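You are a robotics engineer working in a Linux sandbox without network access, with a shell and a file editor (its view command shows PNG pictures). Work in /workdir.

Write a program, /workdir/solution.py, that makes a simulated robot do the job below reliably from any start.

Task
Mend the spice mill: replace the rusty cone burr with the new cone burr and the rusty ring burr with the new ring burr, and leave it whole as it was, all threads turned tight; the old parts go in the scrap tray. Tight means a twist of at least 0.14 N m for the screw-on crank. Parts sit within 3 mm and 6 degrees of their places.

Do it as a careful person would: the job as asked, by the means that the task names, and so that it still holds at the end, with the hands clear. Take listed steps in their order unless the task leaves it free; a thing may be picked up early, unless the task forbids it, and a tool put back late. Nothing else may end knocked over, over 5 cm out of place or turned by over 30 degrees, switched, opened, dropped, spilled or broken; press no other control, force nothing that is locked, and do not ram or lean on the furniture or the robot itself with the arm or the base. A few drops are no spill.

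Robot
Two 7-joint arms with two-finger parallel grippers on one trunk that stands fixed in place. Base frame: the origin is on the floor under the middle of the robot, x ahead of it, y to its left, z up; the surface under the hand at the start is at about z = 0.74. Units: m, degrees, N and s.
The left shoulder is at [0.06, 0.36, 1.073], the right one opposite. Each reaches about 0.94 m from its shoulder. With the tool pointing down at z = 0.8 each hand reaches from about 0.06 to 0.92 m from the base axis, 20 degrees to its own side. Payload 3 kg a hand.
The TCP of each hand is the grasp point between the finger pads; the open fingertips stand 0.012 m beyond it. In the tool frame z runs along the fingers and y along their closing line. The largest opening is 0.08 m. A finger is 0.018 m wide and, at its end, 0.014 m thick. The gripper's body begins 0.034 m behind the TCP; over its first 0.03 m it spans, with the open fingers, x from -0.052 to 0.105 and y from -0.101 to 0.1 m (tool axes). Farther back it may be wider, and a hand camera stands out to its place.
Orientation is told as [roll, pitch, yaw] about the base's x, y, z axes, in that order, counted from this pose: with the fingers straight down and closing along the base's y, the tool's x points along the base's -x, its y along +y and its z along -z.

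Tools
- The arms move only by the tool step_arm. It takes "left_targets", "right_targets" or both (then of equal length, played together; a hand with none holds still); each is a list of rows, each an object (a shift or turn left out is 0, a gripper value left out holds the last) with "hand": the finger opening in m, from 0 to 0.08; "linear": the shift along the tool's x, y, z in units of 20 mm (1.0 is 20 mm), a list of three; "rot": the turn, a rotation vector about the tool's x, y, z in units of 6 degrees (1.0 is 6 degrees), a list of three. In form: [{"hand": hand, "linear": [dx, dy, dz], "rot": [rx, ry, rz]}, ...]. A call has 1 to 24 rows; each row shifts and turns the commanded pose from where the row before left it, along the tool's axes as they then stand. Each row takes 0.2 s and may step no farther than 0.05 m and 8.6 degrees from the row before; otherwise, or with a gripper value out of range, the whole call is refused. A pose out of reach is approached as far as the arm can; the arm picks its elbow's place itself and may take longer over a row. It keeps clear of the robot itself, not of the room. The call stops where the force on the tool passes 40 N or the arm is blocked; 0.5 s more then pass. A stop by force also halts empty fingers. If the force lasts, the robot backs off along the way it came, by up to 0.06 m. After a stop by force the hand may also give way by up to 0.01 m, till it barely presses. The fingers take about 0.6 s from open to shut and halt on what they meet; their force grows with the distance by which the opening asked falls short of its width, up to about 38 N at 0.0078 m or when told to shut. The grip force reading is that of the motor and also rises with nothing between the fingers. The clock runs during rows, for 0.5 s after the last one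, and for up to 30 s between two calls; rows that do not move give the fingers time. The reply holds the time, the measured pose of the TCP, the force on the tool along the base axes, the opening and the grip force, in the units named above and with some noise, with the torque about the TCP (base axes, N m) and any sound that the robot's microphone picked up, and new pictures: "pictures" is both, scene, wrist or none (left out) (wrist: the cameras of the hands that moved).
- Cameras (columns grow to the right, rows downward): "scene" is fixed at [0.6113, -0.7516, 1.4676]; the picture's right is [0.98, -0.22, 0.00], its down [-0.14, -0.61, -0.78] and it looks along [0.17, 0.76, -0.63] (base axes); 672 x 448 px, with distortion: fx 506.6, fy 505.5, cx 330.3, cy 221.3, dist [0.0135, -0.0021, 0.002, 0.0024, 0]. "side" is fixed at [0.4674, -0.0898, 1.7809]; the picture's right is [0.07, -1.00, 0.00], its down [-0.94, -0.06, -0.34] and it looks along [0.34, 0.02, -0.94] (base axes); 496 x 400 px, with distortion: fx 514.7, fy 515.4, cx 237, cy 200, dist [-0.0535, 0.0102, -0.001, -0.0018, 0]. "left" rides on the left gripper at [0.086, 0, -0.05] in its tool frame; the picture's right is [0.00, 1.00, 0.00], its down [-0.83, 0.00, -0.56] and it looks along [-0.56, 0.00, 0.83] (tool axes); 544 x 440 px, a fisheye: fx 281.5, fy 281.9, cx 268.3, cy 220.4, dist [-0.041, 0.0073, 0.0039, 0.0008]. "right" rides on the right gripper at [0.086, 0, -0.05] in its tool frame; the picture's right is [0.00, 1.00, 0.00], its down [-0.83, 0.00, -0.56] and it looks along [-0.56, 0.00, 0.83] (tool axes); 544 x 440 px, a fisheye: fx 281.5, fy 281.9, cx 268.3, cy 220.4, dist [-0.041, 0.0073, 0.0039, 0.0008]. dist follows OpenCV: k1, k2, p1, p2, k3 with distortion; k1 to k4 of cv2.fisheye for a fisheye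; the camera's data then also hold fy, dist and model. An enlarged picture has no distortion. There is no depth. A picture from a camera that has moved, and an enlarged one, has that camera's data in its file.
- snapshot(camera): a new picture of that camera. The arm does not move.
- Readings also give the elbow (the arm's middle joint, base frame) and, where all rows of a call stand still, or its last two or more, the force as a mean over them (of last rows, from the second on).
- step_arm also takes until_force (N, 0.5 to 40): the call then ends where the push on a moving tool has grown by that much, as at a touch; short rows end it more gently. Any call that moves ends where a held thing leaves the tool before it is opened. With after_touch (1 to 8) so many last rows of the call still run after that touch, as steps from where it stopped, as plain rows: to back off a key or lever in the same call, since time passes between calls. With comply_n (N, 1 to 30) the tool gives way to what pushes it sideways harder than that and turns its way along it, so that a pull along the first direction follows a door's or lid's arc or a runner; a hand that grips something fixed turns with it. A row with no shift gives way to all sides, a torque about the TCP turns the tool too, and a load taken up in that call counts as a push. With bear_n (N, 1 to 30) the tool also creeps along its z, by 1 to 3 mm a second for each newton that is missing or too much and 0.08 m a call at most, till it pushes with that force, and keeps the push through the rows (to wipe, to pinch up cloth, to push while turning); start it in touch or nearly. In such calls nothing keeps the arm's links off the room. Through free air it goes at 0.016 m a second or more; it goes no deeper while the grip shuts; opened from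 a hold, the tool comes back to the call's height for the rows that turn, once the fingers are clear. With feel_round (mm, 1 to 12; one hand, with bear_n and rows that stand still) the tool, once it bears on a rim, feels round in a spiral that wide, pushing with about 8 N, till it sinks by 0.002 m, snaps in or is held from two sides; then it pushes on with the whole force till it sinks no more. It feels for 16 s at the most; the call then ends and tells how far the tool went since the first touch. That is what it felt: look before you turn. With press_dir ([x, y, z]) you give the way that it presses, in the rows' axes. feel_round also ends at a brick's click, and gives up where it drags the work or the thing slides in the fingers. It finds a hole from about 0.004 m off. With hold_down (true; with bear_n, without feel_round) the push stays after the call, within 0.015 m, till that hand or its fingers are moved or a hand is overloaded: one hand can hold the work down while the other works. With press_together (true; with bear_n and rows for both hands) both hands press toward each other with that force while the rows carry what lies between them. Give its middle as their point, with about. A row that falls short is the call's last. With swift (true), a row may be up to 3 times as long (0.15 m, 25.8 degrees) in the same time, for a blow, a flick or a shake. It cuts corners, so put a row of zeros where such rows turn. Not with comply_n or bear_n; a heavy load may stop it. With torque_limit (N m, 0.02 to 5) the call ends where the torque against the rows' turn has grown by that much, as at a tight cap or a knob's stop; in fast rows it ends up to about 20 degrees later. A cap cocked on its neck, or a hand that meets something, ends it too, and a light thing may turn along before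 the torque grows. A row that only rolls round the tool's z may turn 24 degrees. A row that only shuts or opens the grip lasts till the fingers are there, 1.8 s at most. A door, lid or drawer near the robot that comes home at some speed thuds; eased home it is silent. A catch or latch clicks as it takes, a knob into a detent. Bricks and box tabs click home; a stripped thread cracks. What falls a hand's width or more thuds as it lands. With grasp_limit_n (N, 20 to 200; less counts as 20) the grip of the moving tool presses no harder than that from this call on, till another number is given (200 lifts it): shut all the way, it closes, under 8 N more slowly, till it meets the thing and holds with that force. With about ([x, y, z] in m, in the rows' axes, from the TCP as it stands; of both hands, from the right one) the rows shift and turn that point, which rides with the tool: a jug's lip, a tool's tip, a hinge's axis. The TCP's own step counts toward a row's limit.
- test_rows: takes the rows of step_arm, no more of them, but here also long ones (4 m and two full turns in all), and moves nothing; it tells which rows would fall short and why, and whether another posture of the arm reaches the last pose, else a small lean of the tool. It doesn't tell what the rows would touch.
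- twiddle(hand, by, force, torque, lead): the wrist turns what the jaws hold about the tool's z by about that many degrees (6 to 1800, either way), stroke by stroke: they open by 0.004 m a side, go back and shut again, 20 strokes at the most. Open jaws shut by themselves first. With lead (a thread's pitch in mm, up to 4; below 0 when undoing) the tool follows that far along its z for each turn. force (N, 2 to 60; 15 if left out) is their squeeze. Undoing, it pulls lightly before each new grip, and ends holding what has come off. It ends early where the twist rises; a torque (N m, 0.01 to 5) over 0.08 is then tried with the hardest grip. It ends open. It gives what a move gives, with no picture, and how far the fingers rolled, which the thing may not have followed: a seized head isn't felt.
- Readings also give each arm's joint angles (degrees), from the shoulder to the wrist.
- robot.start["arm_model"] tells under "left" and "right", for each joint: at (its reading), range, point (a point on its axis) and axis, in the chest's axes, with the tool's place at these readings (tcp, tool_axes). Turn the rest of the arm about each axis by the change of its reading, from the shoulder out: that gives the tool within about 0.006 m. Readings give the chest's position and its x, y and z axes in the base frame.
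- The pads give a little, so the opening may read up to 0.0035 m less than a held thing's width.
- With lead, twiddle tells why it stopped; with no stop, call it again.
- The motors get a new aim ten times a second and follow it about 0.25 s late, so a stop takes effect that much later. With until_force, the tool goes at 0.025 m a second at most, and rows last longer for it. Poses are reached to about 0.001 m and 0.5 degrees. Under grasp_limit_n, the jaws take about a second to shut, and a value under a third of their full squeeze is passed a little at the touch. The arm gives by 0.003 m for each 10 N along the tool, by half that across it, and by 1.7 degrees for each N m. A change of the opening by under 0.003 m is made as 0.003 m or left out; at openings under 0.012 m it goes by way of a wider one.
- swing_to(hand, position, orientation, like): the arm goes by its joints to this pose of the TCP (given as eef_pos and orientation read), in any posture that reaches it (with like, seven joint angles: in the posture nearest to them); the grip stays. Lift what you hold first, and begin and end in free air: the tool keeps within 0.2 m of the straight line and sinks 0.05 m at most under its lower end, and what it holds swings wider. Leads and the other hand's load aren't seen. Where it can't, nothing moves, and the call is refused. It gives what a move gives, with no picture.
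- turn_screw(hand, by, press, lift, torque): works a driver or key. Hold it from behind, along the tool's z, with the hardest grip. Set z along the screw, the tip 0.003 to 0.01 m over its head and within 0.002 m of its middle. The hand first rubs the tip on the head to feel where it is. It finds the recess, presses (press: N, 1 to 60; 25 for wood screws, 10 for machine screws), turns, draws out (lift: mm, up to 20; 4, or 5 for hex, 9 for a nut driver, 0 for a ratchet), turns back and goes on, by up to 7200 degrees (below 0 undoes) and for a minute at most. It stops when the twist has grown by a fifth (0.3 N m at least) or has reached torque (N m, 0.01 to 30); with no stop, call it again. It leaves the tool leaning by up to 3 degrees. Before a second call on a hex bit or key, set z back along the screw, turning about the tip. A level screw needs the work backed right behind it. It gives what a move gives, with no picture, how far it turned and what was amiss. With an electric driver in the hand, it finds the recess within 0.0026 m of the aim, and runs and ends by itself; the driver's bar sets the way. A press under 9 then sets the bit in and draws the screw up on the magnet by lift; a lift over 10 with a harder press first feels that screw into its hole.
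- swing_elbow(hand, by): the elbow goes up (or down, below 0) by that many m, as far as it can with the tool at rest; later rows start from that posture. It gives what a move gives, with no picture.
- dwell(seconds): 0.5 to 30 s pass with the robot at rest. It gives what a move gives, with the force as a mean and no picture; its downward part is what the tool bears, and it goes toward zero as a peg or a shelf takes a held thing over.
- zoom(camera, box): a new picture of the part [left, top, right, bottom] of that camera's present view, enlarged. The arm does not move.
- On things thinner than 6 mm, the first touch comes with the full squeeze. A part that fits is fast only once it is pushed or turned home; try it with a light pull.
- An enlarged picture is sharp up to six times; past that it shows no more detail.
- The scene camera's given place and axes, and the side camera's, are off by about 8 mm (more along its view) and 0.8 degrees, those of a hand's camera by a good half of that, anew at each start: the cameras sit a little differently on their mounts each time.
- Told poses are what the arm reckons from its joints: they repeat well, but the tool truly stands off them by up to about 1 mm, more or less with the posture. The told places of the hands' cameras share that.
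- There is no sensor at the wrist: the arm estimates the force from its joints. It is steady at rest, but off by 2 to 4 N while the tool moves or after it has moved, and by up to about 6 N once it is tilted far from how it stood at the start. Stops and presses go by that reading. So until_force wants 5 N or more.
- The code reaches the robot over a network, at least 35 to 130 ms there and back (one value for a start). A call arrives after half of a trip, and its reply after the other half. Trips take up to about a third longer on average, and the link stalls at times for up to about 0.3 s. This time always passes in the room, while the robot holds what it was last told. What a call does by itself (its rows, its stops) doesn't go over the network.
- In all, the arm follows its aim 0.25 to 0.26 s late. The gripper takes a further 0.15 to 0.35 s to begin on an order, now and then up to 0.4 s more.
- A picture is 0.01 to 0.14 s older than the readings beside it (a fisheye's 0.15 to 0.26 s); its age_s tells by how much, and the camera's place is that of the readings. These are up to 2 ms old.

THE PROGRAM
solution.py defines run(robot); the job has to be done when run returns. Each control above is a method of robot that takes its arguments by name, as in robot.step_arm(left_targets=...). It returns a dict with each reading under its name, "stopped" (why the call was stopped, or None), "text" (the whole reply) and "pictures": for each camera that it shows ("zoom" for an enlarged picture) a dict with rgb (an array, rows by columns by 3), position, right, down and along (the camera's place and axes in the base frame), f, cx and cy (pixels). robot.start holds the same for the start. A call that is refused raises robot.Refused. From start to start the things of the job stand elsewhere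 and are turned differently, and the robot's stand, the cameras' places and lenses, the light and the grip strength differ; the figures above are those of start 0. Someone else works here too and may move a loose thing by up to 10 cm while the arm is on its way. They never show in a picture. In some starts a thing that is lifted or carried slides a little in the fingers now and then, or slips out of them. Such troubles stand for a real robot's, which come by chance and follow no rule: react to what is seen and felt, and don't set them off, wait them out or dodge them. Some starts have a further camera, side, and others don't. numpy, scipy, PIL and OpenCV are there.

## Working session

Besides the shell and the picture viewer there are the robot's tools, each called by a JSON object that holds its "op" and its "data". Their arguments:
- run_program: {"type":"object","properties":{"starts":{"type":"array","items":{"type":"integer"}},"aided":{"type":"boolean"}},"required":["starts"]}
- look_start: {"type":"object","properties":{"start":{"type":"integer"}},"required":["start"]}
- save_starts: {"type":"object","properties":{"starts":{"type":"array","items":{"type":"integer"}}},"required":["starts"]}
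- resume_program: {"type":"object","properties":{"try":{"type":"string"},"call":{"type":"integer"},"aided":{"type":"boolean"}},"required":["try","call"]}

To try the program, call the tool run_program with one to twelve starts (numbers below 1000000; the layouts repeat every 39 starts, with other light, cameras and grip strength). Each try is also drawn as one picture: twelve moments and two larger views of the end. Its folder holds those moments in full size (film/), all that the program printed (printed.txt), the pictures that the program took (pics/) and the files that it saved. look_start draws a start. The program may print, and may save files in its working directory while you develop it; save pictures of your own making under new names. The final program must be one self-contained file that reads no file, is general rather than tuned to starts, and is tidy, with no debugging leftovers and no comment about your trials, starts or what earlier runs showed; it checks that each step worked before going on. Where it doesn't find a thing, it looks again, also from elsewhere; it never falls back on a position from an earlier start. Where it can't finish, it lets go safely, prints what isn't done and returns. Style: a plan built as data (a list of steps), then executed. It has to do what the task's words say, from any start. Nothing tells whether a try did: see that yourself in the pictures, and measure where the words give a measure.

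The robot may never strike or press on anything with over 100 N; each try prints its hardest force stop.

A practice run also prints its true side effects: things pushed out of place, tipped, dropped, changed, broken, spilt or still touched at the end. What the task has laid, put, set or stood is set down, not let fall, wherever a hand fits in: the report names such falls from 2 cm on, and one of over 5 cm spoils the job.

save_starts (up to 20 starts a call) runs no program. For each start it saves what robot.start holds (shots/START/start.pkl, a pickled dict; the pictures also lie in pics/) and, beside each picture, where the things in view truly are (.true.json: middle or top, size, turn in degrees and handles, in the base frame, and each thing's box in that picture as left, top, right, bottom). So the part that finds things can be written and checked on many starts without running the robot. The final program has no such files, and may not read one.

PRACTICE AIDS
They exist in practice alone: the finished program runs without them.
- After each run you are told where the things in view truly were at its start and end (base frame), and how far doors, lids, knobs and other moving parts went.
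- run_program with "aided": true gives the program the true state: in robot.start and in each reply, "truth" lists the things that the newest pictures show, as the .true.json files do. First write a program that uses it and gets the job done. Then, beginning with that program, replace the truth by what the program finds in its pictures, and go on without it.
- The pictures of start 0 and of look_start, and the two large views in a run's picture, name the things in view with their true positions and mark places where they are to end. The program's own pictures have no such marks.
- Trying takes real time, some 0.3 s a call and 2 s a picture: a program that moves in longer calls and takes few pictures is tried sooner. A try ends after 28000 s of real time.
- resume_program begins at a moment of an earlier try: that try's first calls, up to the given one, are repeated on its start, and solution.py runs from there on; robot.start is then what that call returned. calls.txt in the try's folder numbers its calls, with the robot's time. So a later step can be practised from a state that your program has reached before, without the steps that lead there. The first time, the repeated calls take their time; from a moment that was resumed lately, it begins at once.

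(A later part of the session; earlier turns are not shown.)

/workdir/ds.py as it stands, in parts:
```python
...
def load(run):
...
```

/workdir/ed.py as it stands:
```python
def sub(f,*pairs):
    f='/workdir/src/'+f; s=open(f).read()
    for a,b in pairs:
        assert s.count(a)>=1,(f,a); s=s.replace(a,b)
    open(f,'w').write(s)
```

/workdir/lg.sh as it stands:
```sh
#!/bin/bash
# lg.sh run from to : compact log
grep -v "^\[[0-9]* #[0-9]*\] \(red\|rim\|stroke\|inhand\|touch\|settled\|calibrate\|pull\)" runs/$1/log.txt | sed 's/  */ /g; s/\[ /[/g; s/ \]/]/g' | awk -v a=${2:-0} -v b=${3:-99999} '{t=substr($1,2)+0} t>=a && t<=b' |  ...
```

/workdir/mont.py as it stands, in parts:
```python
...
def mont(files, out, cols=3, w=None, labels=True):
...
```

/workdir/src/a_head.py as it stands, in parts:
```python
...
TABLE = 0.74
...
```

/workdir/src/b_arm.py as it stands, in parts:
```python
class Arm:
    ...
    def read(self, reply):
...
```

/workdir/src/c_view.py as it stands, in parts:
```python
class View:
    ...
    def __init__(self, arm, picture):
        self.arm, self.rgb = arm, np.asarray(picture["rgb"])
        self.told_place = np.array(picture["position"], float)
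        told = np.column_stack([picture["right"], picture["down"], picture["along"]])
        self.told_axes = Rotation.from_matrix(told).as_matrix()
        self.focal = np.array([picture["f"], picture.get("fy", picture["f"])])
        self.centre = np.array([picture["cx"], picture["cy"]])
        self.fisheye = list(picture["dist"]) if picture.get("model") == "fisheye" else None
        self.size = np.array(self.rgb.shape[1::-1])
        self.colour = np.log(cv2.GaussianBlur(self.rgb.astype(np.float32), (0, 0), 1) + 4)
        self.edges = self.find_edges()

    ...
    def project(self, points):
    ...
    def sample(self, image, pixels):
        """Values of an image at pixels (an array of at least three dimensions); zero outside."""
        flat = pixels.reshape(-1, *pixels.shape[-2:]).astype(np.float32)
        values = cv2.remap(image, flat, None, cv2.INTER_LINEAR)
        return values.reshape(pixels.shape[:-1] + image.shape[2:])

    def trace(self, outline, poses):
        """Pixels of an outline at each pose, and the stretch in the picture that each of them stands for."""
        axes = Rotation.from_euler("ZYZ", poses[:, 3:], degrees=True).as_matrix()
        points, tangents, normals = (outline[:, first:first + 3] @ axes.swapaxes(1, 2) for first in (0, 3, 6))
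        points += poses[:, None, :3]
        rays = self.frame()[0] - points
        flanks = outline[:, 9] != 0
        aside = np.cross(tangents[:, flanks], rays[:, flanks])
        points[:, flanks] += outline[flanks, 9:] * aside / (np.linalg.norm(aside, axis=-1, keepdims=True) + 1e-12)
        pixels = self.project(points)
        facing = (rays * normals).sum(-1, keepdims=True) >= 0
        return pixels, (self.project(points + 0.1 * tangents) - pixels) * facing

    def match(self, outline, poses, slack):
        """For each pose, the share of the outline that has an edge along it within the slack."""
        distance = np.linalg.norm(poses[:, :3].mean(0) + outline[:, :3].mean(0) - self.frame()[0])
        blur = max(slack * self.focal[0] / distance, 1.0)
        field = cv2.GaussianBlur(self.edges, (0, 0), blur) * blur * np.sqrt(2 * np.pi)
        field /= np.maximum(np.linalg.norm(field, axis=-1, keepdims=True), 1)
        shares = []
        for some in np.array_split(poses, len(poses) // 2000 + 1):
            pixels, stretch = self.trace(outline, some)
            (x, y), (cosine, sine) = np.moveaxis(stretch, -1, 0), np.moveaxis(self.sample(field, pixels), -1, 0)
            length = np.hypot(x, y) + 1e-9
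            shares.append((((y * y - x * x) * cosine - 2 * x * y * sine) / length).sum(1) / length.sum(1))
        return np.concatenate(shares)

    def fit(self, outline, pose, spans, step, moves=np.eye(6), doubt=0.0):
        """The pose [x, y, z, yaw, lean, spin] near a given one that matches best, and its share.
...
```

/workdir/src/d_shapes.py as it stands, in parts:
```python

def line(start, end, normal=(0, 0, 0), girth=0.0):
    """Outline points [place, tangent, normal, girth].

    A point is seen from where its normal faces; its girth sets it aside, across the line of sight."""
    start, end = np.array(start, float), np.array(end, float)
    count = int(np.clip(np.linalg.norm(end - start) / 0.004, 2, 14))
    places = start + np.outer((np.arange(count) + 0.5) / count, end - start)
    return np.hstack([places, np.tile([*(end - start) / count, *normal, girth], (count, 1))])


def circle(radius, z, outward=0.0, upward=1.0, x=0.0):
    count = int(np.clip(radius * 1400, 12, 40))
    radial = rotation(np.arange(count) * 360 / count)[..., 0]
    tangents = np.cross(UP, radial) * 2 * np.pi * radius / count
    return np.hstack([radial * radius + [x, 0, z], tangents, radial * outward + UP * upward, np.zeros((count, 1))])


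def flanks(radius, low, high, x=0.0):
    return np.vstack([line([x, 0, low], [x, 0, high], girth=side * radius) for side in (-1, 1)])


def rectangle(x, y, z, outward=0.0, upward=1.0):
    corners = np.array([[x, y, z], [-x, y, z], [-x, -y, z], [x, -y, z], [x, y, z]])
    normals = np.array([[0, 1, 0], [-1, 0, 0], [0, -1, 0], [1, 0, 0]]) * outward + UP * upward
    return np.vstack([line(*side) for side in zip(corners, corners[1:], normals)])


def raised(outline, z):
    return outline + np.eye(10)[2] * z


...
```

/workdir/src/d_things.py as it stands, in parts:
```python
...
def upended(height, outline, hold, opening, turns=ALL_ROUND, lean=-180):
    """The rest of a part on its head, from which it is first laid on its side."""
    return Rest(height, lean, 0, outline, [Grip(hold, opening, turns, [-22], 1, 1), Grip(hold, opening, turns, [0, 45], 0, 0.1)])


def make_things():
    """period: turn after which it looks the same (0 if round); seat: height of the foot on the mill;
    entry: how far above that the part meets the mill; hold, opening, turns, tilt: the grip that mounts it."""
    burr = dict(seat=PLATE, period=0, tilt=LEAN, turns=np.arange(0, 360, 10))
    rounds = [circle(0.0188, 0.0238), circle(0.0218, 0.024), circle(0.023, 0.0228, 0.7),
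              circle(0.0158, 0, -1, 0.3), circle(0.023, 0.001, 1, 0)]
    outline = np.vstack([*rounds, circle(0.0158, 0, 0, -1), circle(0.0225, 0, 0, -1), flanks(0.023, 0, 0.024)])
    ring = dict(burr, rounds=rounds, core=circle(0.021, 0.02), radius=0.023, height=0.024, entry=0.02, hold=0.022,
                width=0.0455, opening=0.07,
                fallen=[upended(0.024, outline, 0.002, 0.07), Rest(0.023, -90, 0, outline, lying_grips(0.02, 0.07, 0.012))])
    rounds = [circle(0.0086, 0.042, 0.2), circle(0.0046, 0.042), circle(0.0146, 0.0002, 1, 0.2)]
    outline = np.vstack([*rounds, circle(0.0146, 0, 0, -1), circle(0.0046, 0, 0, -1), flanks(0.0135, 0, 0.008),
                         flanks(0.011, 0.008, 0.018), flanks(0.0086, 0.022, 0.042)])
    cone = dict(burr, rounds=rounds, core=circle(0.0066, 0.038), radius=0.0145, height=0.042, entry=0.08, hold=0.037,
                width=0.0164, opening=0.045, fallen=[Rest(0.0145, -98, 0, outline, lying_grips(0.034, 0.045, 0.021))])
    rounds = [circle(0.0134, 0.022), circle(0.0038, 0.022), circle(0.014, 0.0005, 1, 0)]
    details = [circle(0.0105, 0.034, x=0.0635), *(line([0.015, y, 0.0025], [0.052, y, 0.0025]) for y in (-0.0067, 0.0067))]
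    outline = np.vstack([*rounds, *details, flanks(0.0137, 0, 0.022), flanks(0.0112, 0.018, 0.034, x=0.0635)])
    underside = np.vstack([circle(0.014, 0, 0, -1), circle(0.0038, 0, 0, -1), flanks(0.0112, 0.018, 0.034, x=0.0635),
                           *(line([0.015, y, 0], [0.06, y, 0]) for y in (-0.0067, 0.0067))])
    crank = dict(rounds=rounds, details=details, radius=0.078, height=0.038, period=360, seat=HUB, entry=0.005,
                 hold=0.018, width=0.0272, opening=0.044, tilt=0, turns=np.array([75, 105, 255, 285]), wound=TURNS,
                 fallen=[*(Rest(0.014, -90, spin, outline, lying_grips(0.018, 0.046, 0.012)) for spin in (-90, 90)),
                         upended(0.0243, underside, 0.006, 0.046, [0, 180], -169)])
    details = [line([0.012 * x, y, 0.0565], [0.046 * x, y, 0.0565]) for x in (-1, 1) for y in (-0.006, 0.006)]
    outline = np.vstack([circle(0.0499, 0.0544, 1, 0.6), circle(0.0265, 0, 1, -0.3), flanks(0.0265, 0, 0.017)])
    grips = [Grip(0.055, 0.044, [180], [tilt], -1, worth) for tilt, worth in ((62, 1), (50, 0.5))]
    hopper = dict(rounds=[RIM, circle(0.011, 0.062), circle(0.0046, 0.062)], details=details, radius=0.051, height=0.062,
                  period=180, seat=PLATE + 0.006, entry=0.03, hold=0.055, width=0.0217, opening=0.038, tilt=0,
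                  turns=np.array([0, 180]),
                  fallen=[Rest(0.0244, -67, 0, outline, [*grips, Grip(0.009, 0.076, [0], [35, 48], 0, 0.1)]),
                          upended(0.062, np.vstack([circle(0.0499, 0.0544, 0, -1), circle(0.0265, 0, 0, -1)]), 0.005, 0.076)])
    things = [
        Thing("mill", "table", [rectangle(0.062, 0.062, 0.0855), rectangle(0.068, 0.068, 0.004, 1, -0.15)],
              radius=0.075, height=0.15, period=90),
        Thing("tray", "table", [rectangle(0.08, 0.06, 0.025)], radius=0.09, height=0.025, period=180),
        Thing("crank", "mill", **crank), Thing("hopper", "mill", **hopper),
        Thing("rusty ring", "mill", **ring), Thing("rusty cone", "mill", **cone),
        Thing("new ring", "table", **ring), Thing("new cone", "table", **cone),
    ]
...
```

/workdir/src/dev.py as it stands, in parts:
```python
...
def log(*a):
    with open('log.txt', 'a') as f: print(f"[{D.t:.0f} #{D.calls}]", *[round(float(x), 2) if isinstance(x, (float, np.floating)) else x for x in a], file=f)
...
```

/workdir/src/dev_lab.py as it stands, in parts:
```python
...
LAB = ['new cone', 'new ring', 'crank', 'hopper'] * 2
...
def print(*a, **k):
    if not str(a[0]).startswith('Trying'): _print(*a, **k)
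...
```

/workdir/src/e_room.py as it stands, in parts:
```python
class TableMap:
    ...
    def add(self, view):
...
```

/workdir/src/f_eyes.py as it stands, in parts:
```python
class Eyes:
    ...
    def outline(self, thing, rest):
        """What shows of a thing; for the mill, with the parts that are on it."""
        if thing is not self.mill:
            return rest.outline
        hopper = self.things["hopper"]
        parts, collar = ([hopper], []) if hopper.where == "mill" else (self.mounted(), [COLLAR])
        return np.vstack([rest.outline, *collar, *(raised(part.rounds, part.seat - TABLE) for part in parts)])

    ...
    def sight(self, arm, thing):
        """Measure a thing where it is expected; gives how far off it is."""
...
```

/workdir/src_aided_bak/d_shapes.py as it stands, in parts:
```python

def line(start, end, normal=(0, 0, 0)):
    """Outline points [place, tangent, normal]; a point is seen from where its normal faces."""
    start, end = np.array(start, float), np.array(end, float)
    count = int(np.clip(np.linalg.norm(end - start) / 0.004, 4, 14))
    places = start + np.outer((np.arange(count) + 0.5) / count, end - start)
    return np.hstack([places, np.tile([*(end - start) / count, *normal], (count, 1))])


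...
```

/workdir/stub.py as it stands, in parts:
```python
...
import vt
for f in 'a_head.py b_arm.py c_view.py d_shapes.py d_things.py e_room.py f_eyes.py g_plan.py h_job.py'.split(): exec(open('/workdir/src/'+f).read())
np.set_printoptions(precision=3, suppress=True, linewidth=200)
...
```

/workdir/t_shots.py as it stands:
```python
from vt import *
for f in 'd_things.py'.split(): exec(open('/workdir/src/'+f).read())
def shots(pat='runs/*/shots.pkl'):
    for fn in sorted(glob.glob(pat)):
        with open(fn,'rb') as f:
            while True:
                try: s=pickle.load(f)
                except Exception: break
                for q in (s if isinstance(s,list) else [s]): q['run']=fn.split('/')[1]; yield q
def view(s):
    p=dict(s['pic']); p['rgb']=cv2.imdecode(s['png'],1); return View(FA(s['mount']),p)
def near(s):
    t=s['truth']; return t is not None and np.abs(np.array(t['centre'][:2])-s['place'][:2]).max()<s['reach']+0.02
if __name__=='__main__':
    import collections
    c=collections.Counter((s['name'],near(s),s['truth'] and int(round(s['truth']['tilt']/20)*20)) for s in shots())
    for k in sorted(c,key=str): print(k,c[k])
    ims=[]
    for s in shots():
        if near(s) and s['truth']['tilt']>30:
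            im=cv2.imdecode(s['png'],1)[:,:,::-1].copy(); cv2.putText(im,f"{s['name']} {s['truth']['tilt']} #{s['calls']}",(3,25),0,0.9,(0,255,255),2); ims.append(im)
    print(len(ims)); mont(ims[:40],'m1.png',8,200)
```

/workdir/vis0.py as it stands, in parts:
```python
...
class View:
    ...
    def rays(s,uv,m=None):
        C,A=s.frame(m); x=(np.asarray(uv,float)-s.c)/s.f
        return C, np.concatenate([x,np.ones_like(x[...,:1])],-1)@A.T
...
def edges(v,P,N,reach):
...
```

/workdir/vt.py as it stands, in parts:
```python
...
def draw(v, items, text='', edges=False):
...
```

```bash
cd /workdir; cat > ev.sh <<'EOF'
#!/bin/bash
# events only
./lg.sh "$1" "$2" "$3" ${4:-150} | grep "=====\|DROP\|TROUBLE\|STOP\|transfer\|put \|LAB\|HEARD" | awk '{k=$0; sub(/^\[[^]]*\] /,"",k); if (k==p) n++; else {if(n) print "   x" n+1; n=0; print}; p=k}'
EOF
chmod +x ev.sh; ./ev.sh 029_start13 1500 | head -70
```

```text
[1540 #607] TROUBLE no arm can take the new cone
   x8
[2348 #883] LAB failed new cone the new cone did not get to the table
[2348 #883] ===== new ring
[2364 #886] transfer new ring left [0.718 -0.007 0.762 60. 45.] 0 1 table
[2388 #902] put new ring table [0.485 0.42 0.762 0. 45.]
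[2398 #905] HEARD heard: thud
[2400 #906] DROP new ring [0.485 0.42 0.947 -0.1 -14.8]
[2400 #906] TROUBLE dropped
[2406 #913] transfer new ring left [0.615 0.424 0.762 15. -22.] 1 1 table
[2439 #926] put new ring table [0.485 0.315 0.762 20. 50.]
[2464 #941] transfer new ring left [0.705 0.35 0.767 -90.137 -22.] 1 1 table
[2501 #944] TROUBLE the new ring is not where it was
[2532 #954] transfer new ring left [0.467 0.329 0.763 -160.006 48.] -1 0.9 table
[2567 #959] TROUBLE the new ring has been moved
[2575 #962] transfer new ring left [0.481 0.334 0.763 -160.375 -22.] 1 1 table
[2581 #965] TROUBLE the new ring has been moved
[2588 #968] transfer new ring left [0.466 0.329 0.763 -160.083 48.] -1 0.9 table
[2615 #980] put new ring table [0.66 0.105 0.762 -180. -28.]
[2644 #999] transfer new ring left [0.609 -0.005 0.851 13.484 0.] 0 0.15 table
[2693 #1002] TROUBLE the new ring is not where it was
[2703 #1010] transfer new ring left [0.663 0.107 0.762 33.484 45.] 0 1 table
[2746 #1024] put new ring table [0.485 0.42 0.762 -0. 45.]
[2769 #1039] LAB ok new ring
[2769 #1039] ===== crank
[2773 #1042] transfer crank right [0.555 -0.35 0.758 -90.326 22.] 0 0.15 table
[2796 #1056] put crank table [0.66 -0.56 0.758 0. 22.]
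[2807 #1060] DROP crank [0.66 -0.559 0.88 0.2 47.8]
[2807 #1060] TROUBLE dropped
[2819 #1070] transfer crank right [0.59 -0.534 0.754 5.536 -22.] 1 1 table
[2858 #1082] put crank table [0.695 -0.245 0.758 -40. 50.]
[2884 #1095] transfer crank right [0.699 -0.25 0.758 130.73 0.] 0 1 table
[2917 #1110] put crank table [0.485 -0.49 0.758 120. 0.]
[2936 #1123] LAB ok crank
[2936 #1123] ===== hopper
[2936 #1123] transfer hopper right [0.485 0.14 0.795 180.59 0.] 0 1 table
[2960 #1137] put hopper table [0.695 -0.385 0.795 0. 0.]
[2972 #1141] HEARD heard: thud
[2974 #1142] DROP hopper [0.694 -0.385 0.888 -0.2 37.6]
[2974 #1142] TROUBLE dropped
[2980 #1149] transfer hopper right [0.625 -0.386 0.795 -0.003 0.] 0 1 table
[3009 #1164] put hopper table [0.485 0.14 0.795 0. 0.]
[3029 #1177] LAB ok hopper
[3029 #1177] ===== new ring
[3036 #1180] transfer new ring left [0.485 0.42 0.762 -20.1 45.] 0 1 table
[3057 #1195] put new ring table [0.625 0.105 0.762 40. 45.]
[3067 #1199] DROP new ring [0.626 0.106 0.845 39.8 6.6]
[3067 #1199] TROUBLE dropped
[3075 #1206] transfer new ring left [0.706 0.172 0.762 -95.1 -22.] 1 1 table
[3111 #1220] put new ring table [0.485 0.42 0.762 -80. 50.]
[3116 #1221] STOP step_arm stopped in row 15 (left hand): the held thing left the tool; the commanded pose is now the
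[3116 #1221] HEARD heard: thud
[3116 #1221] TROUBLE the left arm was stopped: stopped in row 15 (left hand): the held thing left the tool; the commanded pose is now the measured one
[3124 #1229] transfer new ring left [0.554 0.417 0.762 -20.1 45.] 0 1 table
[3167 #1243] put new ring table [0.625 0.105 0.762 40. 45.]
[3189 #1258] LAB ok new ring
[3189 #1258] ===== crank
[3194 #1261] transfer crank right [0.484 -0.488 0.758 -30.357 0.] 0 1 table
[3213 #1273] put crank table [0.695 -0.385 0.758 -0. 0.]
[3221 #1276] HEARD heard: thud
[3222 #1277] DROP crank [0.692 -0.384 0.927 0.1 44.2]
[3222 #1277] TROUBLE dropped
[3235 #1290] transfer crank right [0.836 -0.491 0.754 -64.339 -22.] 1 1 table
[3306 #1306] put crank table [0.485 -0.49 0.758 0. 50.]
[3332 #1319] transfer crank right [0.489 -0.489 0.758 -9.171 0.] 0 1 table
[3361 #1333] put crank table [0.695 -0.385 0.758 0. 0.]
[3382 #1348] LAB ok crank
[3382 #1348] ===== hopper
[3382 #1348] transfer hopper right [0.485 0.14 0.795 179.67 0.] 0 1 table
[3408 #1363] put hopper table [0.485 -0.525 0.795 0. 0.]
```

```bash
cd /workdir; ./ev.sh 029_start16 280 99999 120 | awk '/=====/{c=0} c++<14 || /LAB/' | head -80
```

```text
[307 #177] put hopper table [0.45 -0.21 0.795 20. 35.]
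[359 #198] transfer hopper left [0.662 0.443 0.768 163.355 48.] 0 0.1 table
[367 #202] TROUBLE the hopper is not where it was
[457 #233] transfer hopper left [0.411 -0.234 0.786 -155.833 62.] -1 1 table
[481 #246] STOP step_arm stopped in row 4 (left hand): the held thing left the tool; the commanded pose is now the 
[481 #246] TROUBLE the left arm was stopped: stopped in row 4 (left hand): the held thing left the tool; the commanded p
[523 #262] transfer hopper left [0.401 -0.227 0.786 -158.967 62.] -1 1 table
[548 #275] put hopper table [0.485 0.42 0.795 -160. -5.]
[578 #290] transfer hopper left [0.486 0.42 0.795 34.667 0.] 0 1 table
[603 #303] put hopper table [0.695 0.42 0.795 0. 0.]
[624 #318] ===== new cone
[630 #321] transfer new cone right [0.651 -0.063 0.777 -60. 45.] 0 1 table
[652 #335] put new cone table [0.695 -0.35 0.777 -160. 45.]
[662 #338] HEARD heard: thud
[663 #339] DROP new cone [0.696 -0.349 0.936 -159.6 5.9]
[663 #339] TROUBLE dropped
[676 #352] transfer new cone right [0.71 -0.361 0.754 145.734 -22.] 1 1 table
[726 #363] put new cone table [0.45 -0.245 0.777 0. 50.]
[739 #367] STOP step_arm stopped in row 8 (right hand): the held thing left the tool; the commanded pose is now the
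[751 #379] transfer new cone right [0.542 -0.245 0.754 176.359 -22.] 1 1 table
[793 #392] TROUBLE the hand met something on its way to the new cone
[895 #427] transfer new cone right [0.542 -0.246 0.754 175.95 -22.] 1 1 table
[928 #432] TROUBLE the new cone has been moved
[935 #435] transfer new cone right [0.533 -0.215 0.754 172.013 0.] 0 0.15 table
[1779 #746] LAB failed new cone the new cone did not get to the table
[1779 #746] ===== new ring
[1779 #746] transfer new ring right [0.591 -0.23 0.762 0. 45.] 0 1 table
[1807 #759] put new ring table [0.695 -0.35 0.762 40. 45.]
[1815 #762] HEARD heard: thud
[1817 #763] DROP new ring [0.696 -0.35 0.907 40.2 -19.1]
[1817 #763] TROUBLE dropped
[1824 #770] transfer new ring right [0.805 -0.258 0.762 45. -22.] 1 1 table
[1859 #784] STOP step_arm stopped in row 8 (right hand): the held thing left the tool; the commanded pose is now the
[1859 #784] HEARD heard: thud
[1859 #784] TROUBLE the right arm was stopped: stopped in row 8 (right hand): the held thing left the tool; the commande
[1865 #790] transfer new ring right [0.792 -0.247 0.762 45. -22.] 1 1 table
[1894 #804] put new ring table [0.66 -0.315 0.762 40. 50.]
[1905 #807] STOP step_arm stopped in row 16 (right hand): the arm was blocked; the commanded pose is now the measure
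[1918 #817] transfer new ring right [0.623 -0.338 0.762 190.2 -22.] 1 1 table
[2269 #956] LAB failed new ring the new ring did not get to the table
[2269 #956] ===== crank
[2269 #956] transfer crank right [0.521 -0.456 0.758 0.36 0.] 0 1 table
[2282 #962] TROUBLE the crank is not where it was
[2289 #969] transfer crank right [0.478 -0.516 0.758 -13.319 0.] 0 1 table
[2325 #981] put crank table [0.695 -0.42 0.758 -0. 0.]
[2333 #984] HEARD heard: thud
[2334 #985] DROP crank [0.694 -0.421 0.963 -0. 41.9]
[2334 #985] TROUBLE dropped
[2345 #999] transfer crank right [0.72 -0.344 0.754 -78.877 25.] 0 0.15 table
[2416 #1009] TROUBLE the crank is not in the right hand
[2425 #1019] TROUBLE no arm can take the crank
[2479 #1031] transfer crank right [0.718 -0.327 0.754 -96.901 25.] 0 0.15 table
[2537 #1044] TROUBLE the crank is not in the right hand
[2546 #1050] transfer crank right [0.728 -0.309 0.754 -80.002 25.] 0 0.15 table
[3025 #1216] LAB ok crank
[3025 #1216] ===== hopper
[3029 #1219] transfer hopper left [0.695 0.42 0.795 -0.574 0.] 0 1 table
[3047 #1231] put hopper table [0.52 0.42 0.795 0. 0.]
[3054 #1234] HEARD heard: thud
[3056 #1235] DROP hopper [0.52 0.42 0.953 0.3 54.7]
[3056 #1235] TROUBLE dropped
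[3095 #1254] TROUBLE no arm can take the hopper
[3171 #1275] transfer hopper right [0.531 -0.032 0.874 -49.233 62.] -1 1 table
[3176 #1278] TROUBLE the hopper has been moved
[3187 #1284] transfer hopper right [0.472 0.027 0.874 130.929 62.] -1 1 table
[3194 #1287] TROUBLE the hopper has been moved
[3198 #1290] transfer hopper right [0.522 -0.042 0.874 -49.04 62.] -1 1 table
[3209 #1294] TROUBLE the hopper has been moved
[3214 #1297] transfer hopper right [0.466 0.02 0.874 130.691 62.] -1 1 table
[3430 #1399] LAB failed hopper the hopper did not get to the table
[3430 #1399] ===== crank
[3430 #1399] transfer crank right [0.487 -0.525 0.758 0.244 0.] 0 1 table
[3455 #1413] put crank table [0.695 -0.42 0.758 0. 0.]
[3467 #1417] DROP crank [0.694 -0.419 0.85 -0.1 44.2]
[3467 #1417] TROUBLE dropped
[3479 #1431] transfer crank right [0.739 -0.398 0.754 62.498 -22.] 1 1 table
[3556 #1442] put crank table [0.485 -0.455 0.758 0. 50.]
[3582 #1456] transfer crank right [0.49 -0.453 0.758 -15.51 0.] 0 1 table
[3612 #1470] put crank table [0.695 -0.385 0.758 0. 0.]
[3634 #1485] LAB ok crank
```

```bash
cd /workdir; python3 - <<'EOF'
import collections
from t_shots import *
c=collections.Counter((s['name'],bool(near(s)),s['truth'] and int(round(s['truth']['tilt']/10)*10) if near(s) else '') for s in shots())
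for k in sorted(c,key=str): print(k,c[k])
s=next(shots()); print(s['truth'])
ims=[]; last=None
for s in shots('runs/029*/shots.pkl'):
    if near(s) and s['truth']['tilt']>30 and 'ring' not in s['name']:
        key=(s['run'],s['name'],tuple(np.round(s['truth']['centre'],2)))
        if key==last: continue
        last=key
        im=cv2.imdecode(s['png'],1)[:,:,::-1].copy(); cv2.putText(im,f"{s['run'][9:]} {s['truth']['tilt']} #{s['calls']}",(3,35),0,1.2,(0,255,255),2); ims.append(im)
print(len(ims)); mont(ims[:48],'m1.png',8,200)
EOF
```

```text
('crank', False, '') 88
('crank', True, 0) 13
('crank', True, 170) 7
('crank', True, 90) 78
('hopper', False, '') 126
('hopper', True, 0) 9
('hopper', True, 180) 21
('hopper', True, 70) 33
('new cone', False, '') 417
('new cone', True, 0) 32
('new cone', True, 100) 216
('new ring', False, '') 205
('new ring', True, 0) 10
('new ring', True, 180) 21
('new ring', True, 40) 1
('new ring', True, 60) 1
('new ring', True, 90) 66
{'name': 'new cone burr', 'centre': [0.663, -0.215, 0.761], 'size': [0.029, 0.028, 0.042], 'yaw': 5.0, 'tilt': 0, 'foot_top_z': [0.74, 0.782]}
39
```

View /workdir/m1.png

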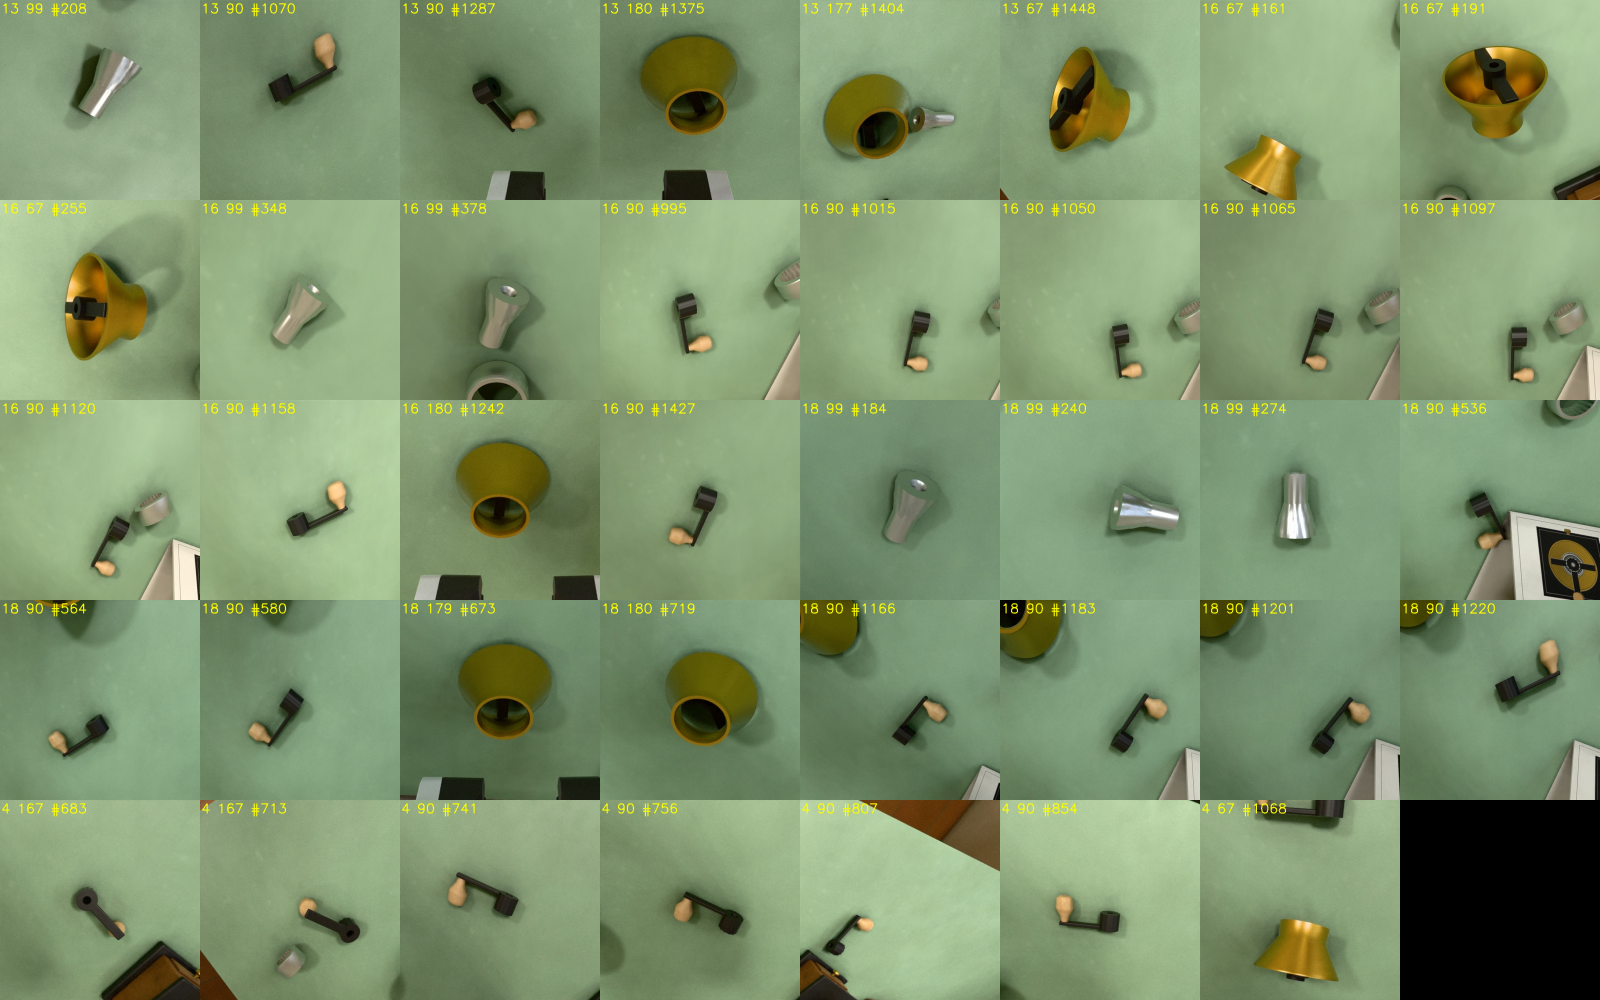

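```bash
cd /workdir; cat > t_fp.py <<'EOF'
import re, collections
from t_shots import *
TH=make_things()
def finds(pat='runs/029*/log.txt'):
    for fn in sorted(glob.glob(pat)):
        for l in open(fn):
            m=re.match(r'\[(\d+) #(\d+)\] find (.+?) (table|mill|tray) \[(.*?)\] ([\d.]+) \[(.*?)\](.*)',l)
            if not m or m[3] in('mill','tray'): continue
            pose=np.array(m[7].split(),float); th=TH[m[3]]
            t=re.search(r'truth \[(.*?)\] (\d+)',m[8]); e=re.search(r'err \[(.*?)\]',m[8])
            c=pose[:3]+Rotation.from_euler('ZYZ',pose[3:],degrees=True).apply([0.0305*(m[3]=='crank'),0,th.height/2])
            if t: d=np.linalg.norm(c-np.array(eval(t[1]))); ok=d<0.012 and abs(int(t[2])+pose[4])<15
            elif e: d=np.linalg.norm(np.array(e[1].split(),float))/1e3; ok=d<0.005 and pose[4]==0
            else: d=9; ok=False
            yield dict(run=fn.split('/')[1],calls=int(m[2]),name=m[3],where=m[4],z=float(m[5].split()[2]),share=float(m[6]),pose=pose,ok=ok,d=d)
if __name__=='__main__':
    F=list(finds()); g=collections.defaultdict(list)
    for f in F: g[(f['name'],f['pose'][4],'TRUE' if f['ok'] else 'self' if f['d']<0.05 else 'false z%.2f'%f['z'])].append(f['share'])
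    for k in sorted(g): v=np.array(g[k]); print(k,len(v),np.percentile(v,[0,10,50,90,100]).round(2).tolist())
    S={(s['run'],s['calls']):s for s in shots('runs/029*/shots.pkl')}
    ims=[]; seen=set()
    for f in sorted(F,key=lambda f:-f['share']):
        key=(f['run'],f['name'],f['pose'][4],tuple(np.round(f['pose'][:2]/0.03)))
        if f['ok'] or key in seen or (f['run'],f['calls']) not in S: continue
        seen.add(key); v=view(S[f['run'],f['calls']]); r=[r for r in TH[f['name']].rests if r.lean==f['pose'][4] and r.spin==f['pose'][5]][0]
        ims.append(draw(v,[(r.outline,f['pose'])],f"{f['name']} {r.lean} {f['share']}"))
        if len(ims)==24: break
    mont(ims,'m1.png',6,270)
EOF
python3 t_fp.py
```

```text
('crank', np.float64(-169.0), 'TRUE') 2 [0.56, 0.56, 0.57, 0.58, 0.58]
('crank', np.float64(-169.0), 'false z0.74') 17 [0.35, 0.37, 0.45, 0.5, 0.51]
('crank', np.float64(-169.0), 'false z0.83') 1 [0.35, 0.35, 0.35, 0.35, 0.35]
('crank', np.float64(-169.0), 'self') 20 [0.35, 0.37, 0.4, 0.45, 0.45]
('crank', np.float64(-90.0), 'TRUE') 38 [0.41, 0.46, 0.55, 0.67, 0.71]
('crank', np.float64(-90.0), 'false z0.74') 68 [0.35, 0.36, 0.41, 0.53, 0.59]
('crank', np.float64(-90.0), 'false z0.83') 6 [0.4, 0.44, 0.48, 0.5, 0.5]
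('crank', np.float64(-90.0), 'self') 24 [0.35, 0.35, 0.4, 0.46, 0.5]
('crank', np.float64(0.0), 'TRUE') 8 [0.66, 0.66, 0.7, 0.75, 0.76]
('crank', np.float64(0.0), 'false z0.74') 2 [0.36, 0.36, 0.36, 0.37, 0.37]
('crank', np.float64(0.0), 'self') 1 [0.37, 0.37, 0.37, 0.37, 0.37]
('hopper', np.float64(-180.0), 'TRUE') 15 [0.36, 0.38, 0.4, 0.43, 0.47]
('hopper', np.float64(-67.0), 'TRUE') 9 [0.46, 0.48, 0.5, 0.72, 0.74]
('hopper', np.float64(-67.0), 'false z0.74') 6 [0.36, 0.38, 0.39, 0.5, 0.56]
('hopper', np.float64(-67.0), 'false z0.83') 1 [0.54, 0.54, 0.54, 0.54, 0.54]
('hopper', np.float64(-67.0), 'self') 7 [0.35, 0.36, 0.39, 0.41, 0.42]
('hopper', np.float64(0.0), 'TRUE') 6 [0.83, 0.84, 0.86, 0.88, 0.88]
('new cone', np.float64(-98.0), 'TRUE') 169 [0.36, 0.43, 0.51, 0.64, 0.73]
('new cone', np.float64(-98.0), 'false z0.74') 56 [0.35, 0.36, 0.38, 0.56, 0.64]
('new cone', np.float64(-98.0), 'false z0.83') 15 [0.35, 0.35, 0.37, 0.44, 0.55]
('new cone', np.float64(-98.0), 'self') 6 [0.35, 0.35, 0.36, 0.4, 0.41]
('new cone', np.float64(0.0), 'TRUE') 29 [0.45, 0.46, 0.55, 0.66, 0.75]
('new cone', np.float64(0.0), 'false z0.74') 4 [0.35, 0.36, 0.37, 0.4, 0.42]
('new cone', np.float64(0.0), 'false z0.83') 37 [0.36, 0.4, 0.48, 0.68, 0.71]
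('new ring', np.float64(-180.0), 'TRUE') 5 [0.66, 0.68, 0.71, 0.74, 0.74]
('new ring', np.float64(-180.0), 'false z0.74') 2 [0.71, 0.71, 0.72, 0.73, 0.73]
('new ring', np.float64(-180.0), 'false z0.83') 16 [0.35, 0.35, 0.36, 0.41, 0.42]
('new ring', np.float64(-180.0), 'self') 2 [0.35, 0.35, 0.36, 0.36, 0.36]
('new ring', np.float64(-90.0), 'TRUE') 26 [0.38, 0.4, 0.47, 0.55, 0.69]
('new ring', np.float64(-90.0), 'false z0.74') 25 [0.36, 0.37, 0.43, 0.52, 0.6]
('new ring', np.float64(-90.0), 'false z0.83') 26 [0.37, 0.38, 0.48, 0.62, 0.64]
('new ring', np.float64(0.0), 'TRUE') 13 [0.59, 0.59, 0.6, 0.64, 0.67]
('new ring', np.float64(0.0), 'false z0.74') 2 [0.47, 0.47, 0.48, 0.5, 0.5]
('new ring', np.float64(0.0), 'false z0.83') 61 [0.35, 0.39, 0.47, 0.65, 0.8]
('new ring', np.float64(0.0), 'self') 3 [0.39, 0.4, 0.46, 0.48, 0.48]
```

View /workdir/m1.png

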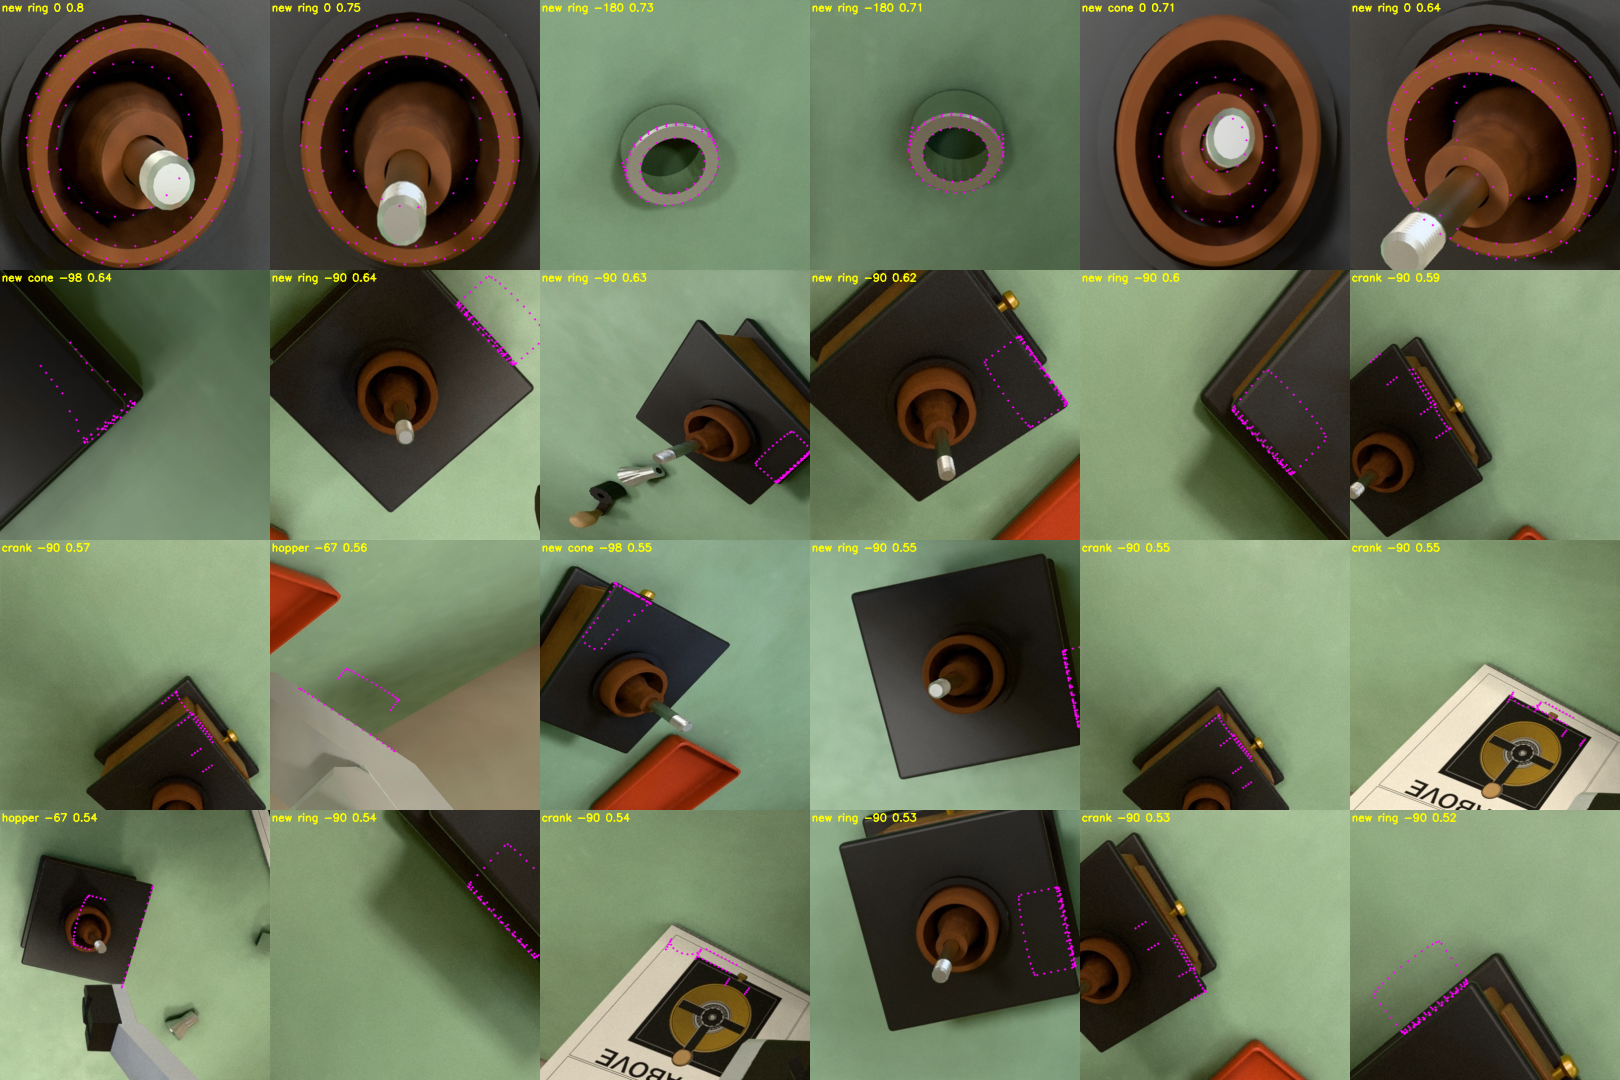

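```bash
cd /workdir; cp -r src src_v2_bak; cat > /tmp/e.py <<'EOF'
import sys; sys.path.insert(0,'/workdir')
from ed import sub
sub('c_view.py',
('''        aside = np.cross(tangents[:, flanks], rays[:, flanks])
        points[:, flanks] += outline[flanks, 9:] * aside / (np.linalg.norm(aside, axis=-1, keepdims=True) + 1e-12)
        pixels = self.project(points)
        facing = (rays * normals).sum(-1, keepdims=True) >= 0
''','''        facing = (rays * normals).sum(-1, keepdims=True) >= 0
        if flanks.any():
            girth, flare, axis = outline[flanks, 9:10], outline[flanks, 10:], axes[:, None, :, 2]
            aside = np.cross(axis, rays[:, flanks])
            across = np.linalg.norm(aside, axis=-1, keepdims=True) + 1e-12
            cosine = flare * (rays[:, flanks] * axis).sum(-1, keepdims=True) / across
            radial = (cosine * np.cross(aside, axis) + np.sign(girth) * np.sqrt(1 - cosine.clip(-1, 1) ** 2) * aside) / across
            points[:, flanks] += np.abs(girth) * radial
            tangents[:, flanks] += flare * outline[flanks, 5:6] * radial
            facing[:, flanks] = np.abs(cosine) < 1
        pixels = self.project(points)
'''),
('''        """For each pose, the share of the outline that has an edge along it within the slack."""''',
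'''        """For each pose, the share of the outline that has an edge along it within the slack.

        It is the geometric mean over two directions at right angles, so one straight edge counts for nothing."""'''),
('''            (x, y), (cosine, sine) = np.moveaxis(stretch, -1, 0), np.moveaxis(self.sample(field, pixels), -1, 0)
            length = np.hypot(x, y) + 1e-9
            shares.append((((y * y - x * x) * cosine - 2 * x * y * sine) / length).sum(1) / length.sum(1))
''','''            stretch, edges = stretch @ [1, 1j], self.sample(field, pixels) @ [1, 1j]
            length = np.abs(stretch) + 1e-9
            doubled = stretch ** 2 / length
            support = -(doubled * edges.conj()).real / length
            met, whole = ((weight * length).sum(1).clip(0) ** 2 - np.abs((weight * doubled).sum(1)) ** 2
                          for weight in (support, 1))
            shares.append(np.sqrt(met.clip(0) / whole))
'''))
s=open('/workdir/src/d_shapes.py').read()
s=s.replace('''def line(start, end, normal=(0, 0, 0), girth=0.0):
    """Outline points [place, tangent, normal, girth].

    A point is seen from where its normal faces; its girth sets it aside, across the line of sight."""''','''def line(start, end, normal=(0, 0, 0)):
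    """Outline points [place, tangent, normal, girth, flare]; each is seen from where its normal faces."""''')
s=s.replace("*normal, girth], (count, 1))","*normal, 0, 0], (count, 1))").replace("np.zeros((count, 1))])","np.zeros((count, 2))])").replace("np.eye(10)","np.eye(11)")
a=s.index("def flanks"); b=s.index("def rectangle")
s=s[:a]+'''def flanks(radii, heights, x=0.0):
    """The sides of a turned body: points of its axis that their girth sets out to its silhouette."""
    points = np.vstack([line([x, 0, low], [x, 0, high]) for low, high in zip(heights, heights[1:])])
    points[:, 9] = np.interp(points[:, 2], heights, radii)
    points[:, 10] = (np.diff(radii) / np.diff(heights))[np.searchsorted(heights, points[:, 2]) - 1]
    return np.vstack([points, points * np.r_[np.ones(9), -1, 1]])


def turned(radii, heights, x=0.0):
    """The silhouette of a turned body, with the edges of its two ends."""
    return np.vstack([flanks(radii, heights, x), circle(radii[0], heights[0], 0.7, -1, x),
                      circle(radii[-1], heights[-1], 0.7, 1, x)])


'''+s[b:]
open('/workdir/src/d_shapes.py','w').write(s)
sub('d_things.py',
("outline = np.vstack([*rounds, circle(0.0158, 0, 0, -1), circle(0.0225, 0, 0, -1), flanks(0.023, 0, 0.024)])",
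 "outline = np.vstack([turned([0.023, 0.023], [0, 0.024]), circle(0.0188, 0.0238), circle(0.0158, 0, 0, -1)])"),
('''outline = np.vstack([*rounds, circle(0.0146, 0, 0, -1), circle(0.0046, 0, 0, -1), flanks(0.0135, 0, 0.008),
                         flanks(0.011, 0.008, 0.018), flanks(0.0086, 0.022, 0.042)])''',
 "outline = turned([0.0146, 0.0115, 0.0086, 0.0086], [0, 0.018, 0.023, 0.042])"),
("outline = np.vstack([*rounds, *details, flanks(0.0137, 0, 0.022), flanks(0.0112, 0.018, 0.034, x=0.0635)])",
 "knob = turned([0.006, 0.0112, 0.0112, 0.007], [0.006, 0.02, 0.032, 0.038], x=0.0635)\n    outline = np.vstack([turned([0.0137, 0.0137], [0, 0.022]), knob, *(line([0.015, y, z], [0.055, y, z], [0, y, 0]) for y in (-0.0067, 0.0067) for z in (0, 0.005))])"),
("circle(0.0038, 0, 0, -1), flanks(0.0112, 0.018, 0.034, x=0.0635),","circle(0.0038, 0, 0, -1),"),
("outline = np.vstack([circle(0.0499, 0.0544, 1, 0.6), circle(0.0265, 0, 1, -0.3), flanks(0.0265, 0, 0.017)])",
 "outline = turned([0.0265, 0.0265, 0.0499], [0, 0.017, 0.0544])"),
("upended(0.062, np.vstack([circle(0.0499, 0.0544, 0, -1), circle(0.0265, 0, 0, -1)]), 0.005, 0.076)","upended(0.062, outline, 0.005, 0.076)"))
EOF
python3 /tmp/e.py
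cat > t_true.py <<'EOF'
from t_fp import *
def trueset():
    F={(f['run'],f['calls']):f for f in finds('runs/02[89]*/log.txt') if f['ok']}
    out=[]; seen=set(); known={}
    for s in shots('runs/02[89]*/shots.pkl'):
        t=s['truth']
        if t is None or t['tilt']<30: continue
        k=(s['run'],s['name'],tuple(t['centre']))
        f=F.get((s['run'],s['calls']))
        if f: known[k]=f['pose']
        key=k+(tuple(np.round(s['pic']['position']/0.03)),)
        if k in known and near(s) and key not in seen: seen.add(key); s['pose']=known[k]; out.append(s)
    return out
def rest_of(name,pose): return min(TH[name].rests,key=lambda r:abs(r.lean-pose[4])+abs(r.spin-pose[5]))
if __name__=='__main__':
    S=trueset(); pickle.dump(S,open('true.pkl','wb'))
    print(collections.Counter((s['name'],s['pose'][4]) for s in S))
EOF
python3 t_true.py
cat > t_ov.py <<'EOF'
from t_true import *
S=pickle.load(open('true.pkl','rb')); ims=[]
for name,lean in eval(sys.argv[1]):
    L=[s for s in S if s['name']==name and abs(s['pose'][4]-lean)<5]; L.sort(key=lambda s:np.linalg.norm(s['pic']['position']-s['pose'][:3]))
    L=L[:len(L)*2//3+1]; n=int(sys.argv[2])
    for s in [L[i*len(L)//n] for i in range(n)]:
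        v=view(s); r=rest_of(name,s['pose']); p=s['pose'].copy(); p[4]=r.lean; p[2]=TABLE+r.rise
        p,sh=v.fit(r.outline,p,[0.006,0.006,0,15*(lean%180!=0),0,0],0.002)
        px=v.trace(r.outline,p[None])[0][0]; c=(px.max(0)+px.min(0))/2; h=(px.max(0)-px.min(0)).max()*0.6; k=200/h
        M=np.array([[k,0,200-k*c[0]],[0,k,200-k*c[1]]]); im=cv2.warpAffine((255*(v.rgb[:,:,::-1]/255)**0.7).astype(np.uint8),M,(400,400),flags=cv2.INTER_CUBIC)
        for q,st in zip(*[a[0] for a in v.trace(r.outline,p[None])]):
            if np.abs(st).sum()>0: cv2.line(im,*[tuple(np.int32(8*((q+d*st*3-c)*k+200))) for d in (-1,1)],(255,0,255),1,cv2.LINE_AA,3)
        cv2.putText(im,f'{sh:.2f}',(3,22),0,0.7,(0,255,255),2); ims.append(im)
mont(ims,'m1.png',4,400)
EOF
python3 t_ov.py "[('new cone',-98),('crank',-90),('hopper',-67)]" 4
```

```text
Counter({('crank', np.float64(-90.0)): 70, ('new cone', np.float64(-98.0)): 37, ('new ring', np.float64(-90.0)): 33, ('hopper', np.float64(-67.0)): 30, ('new ring', np.float64(-180.0)): 21, ('hopper', np.float64(-180.0)): 21, ('crank', np.float64(-169.0)): 6})
```

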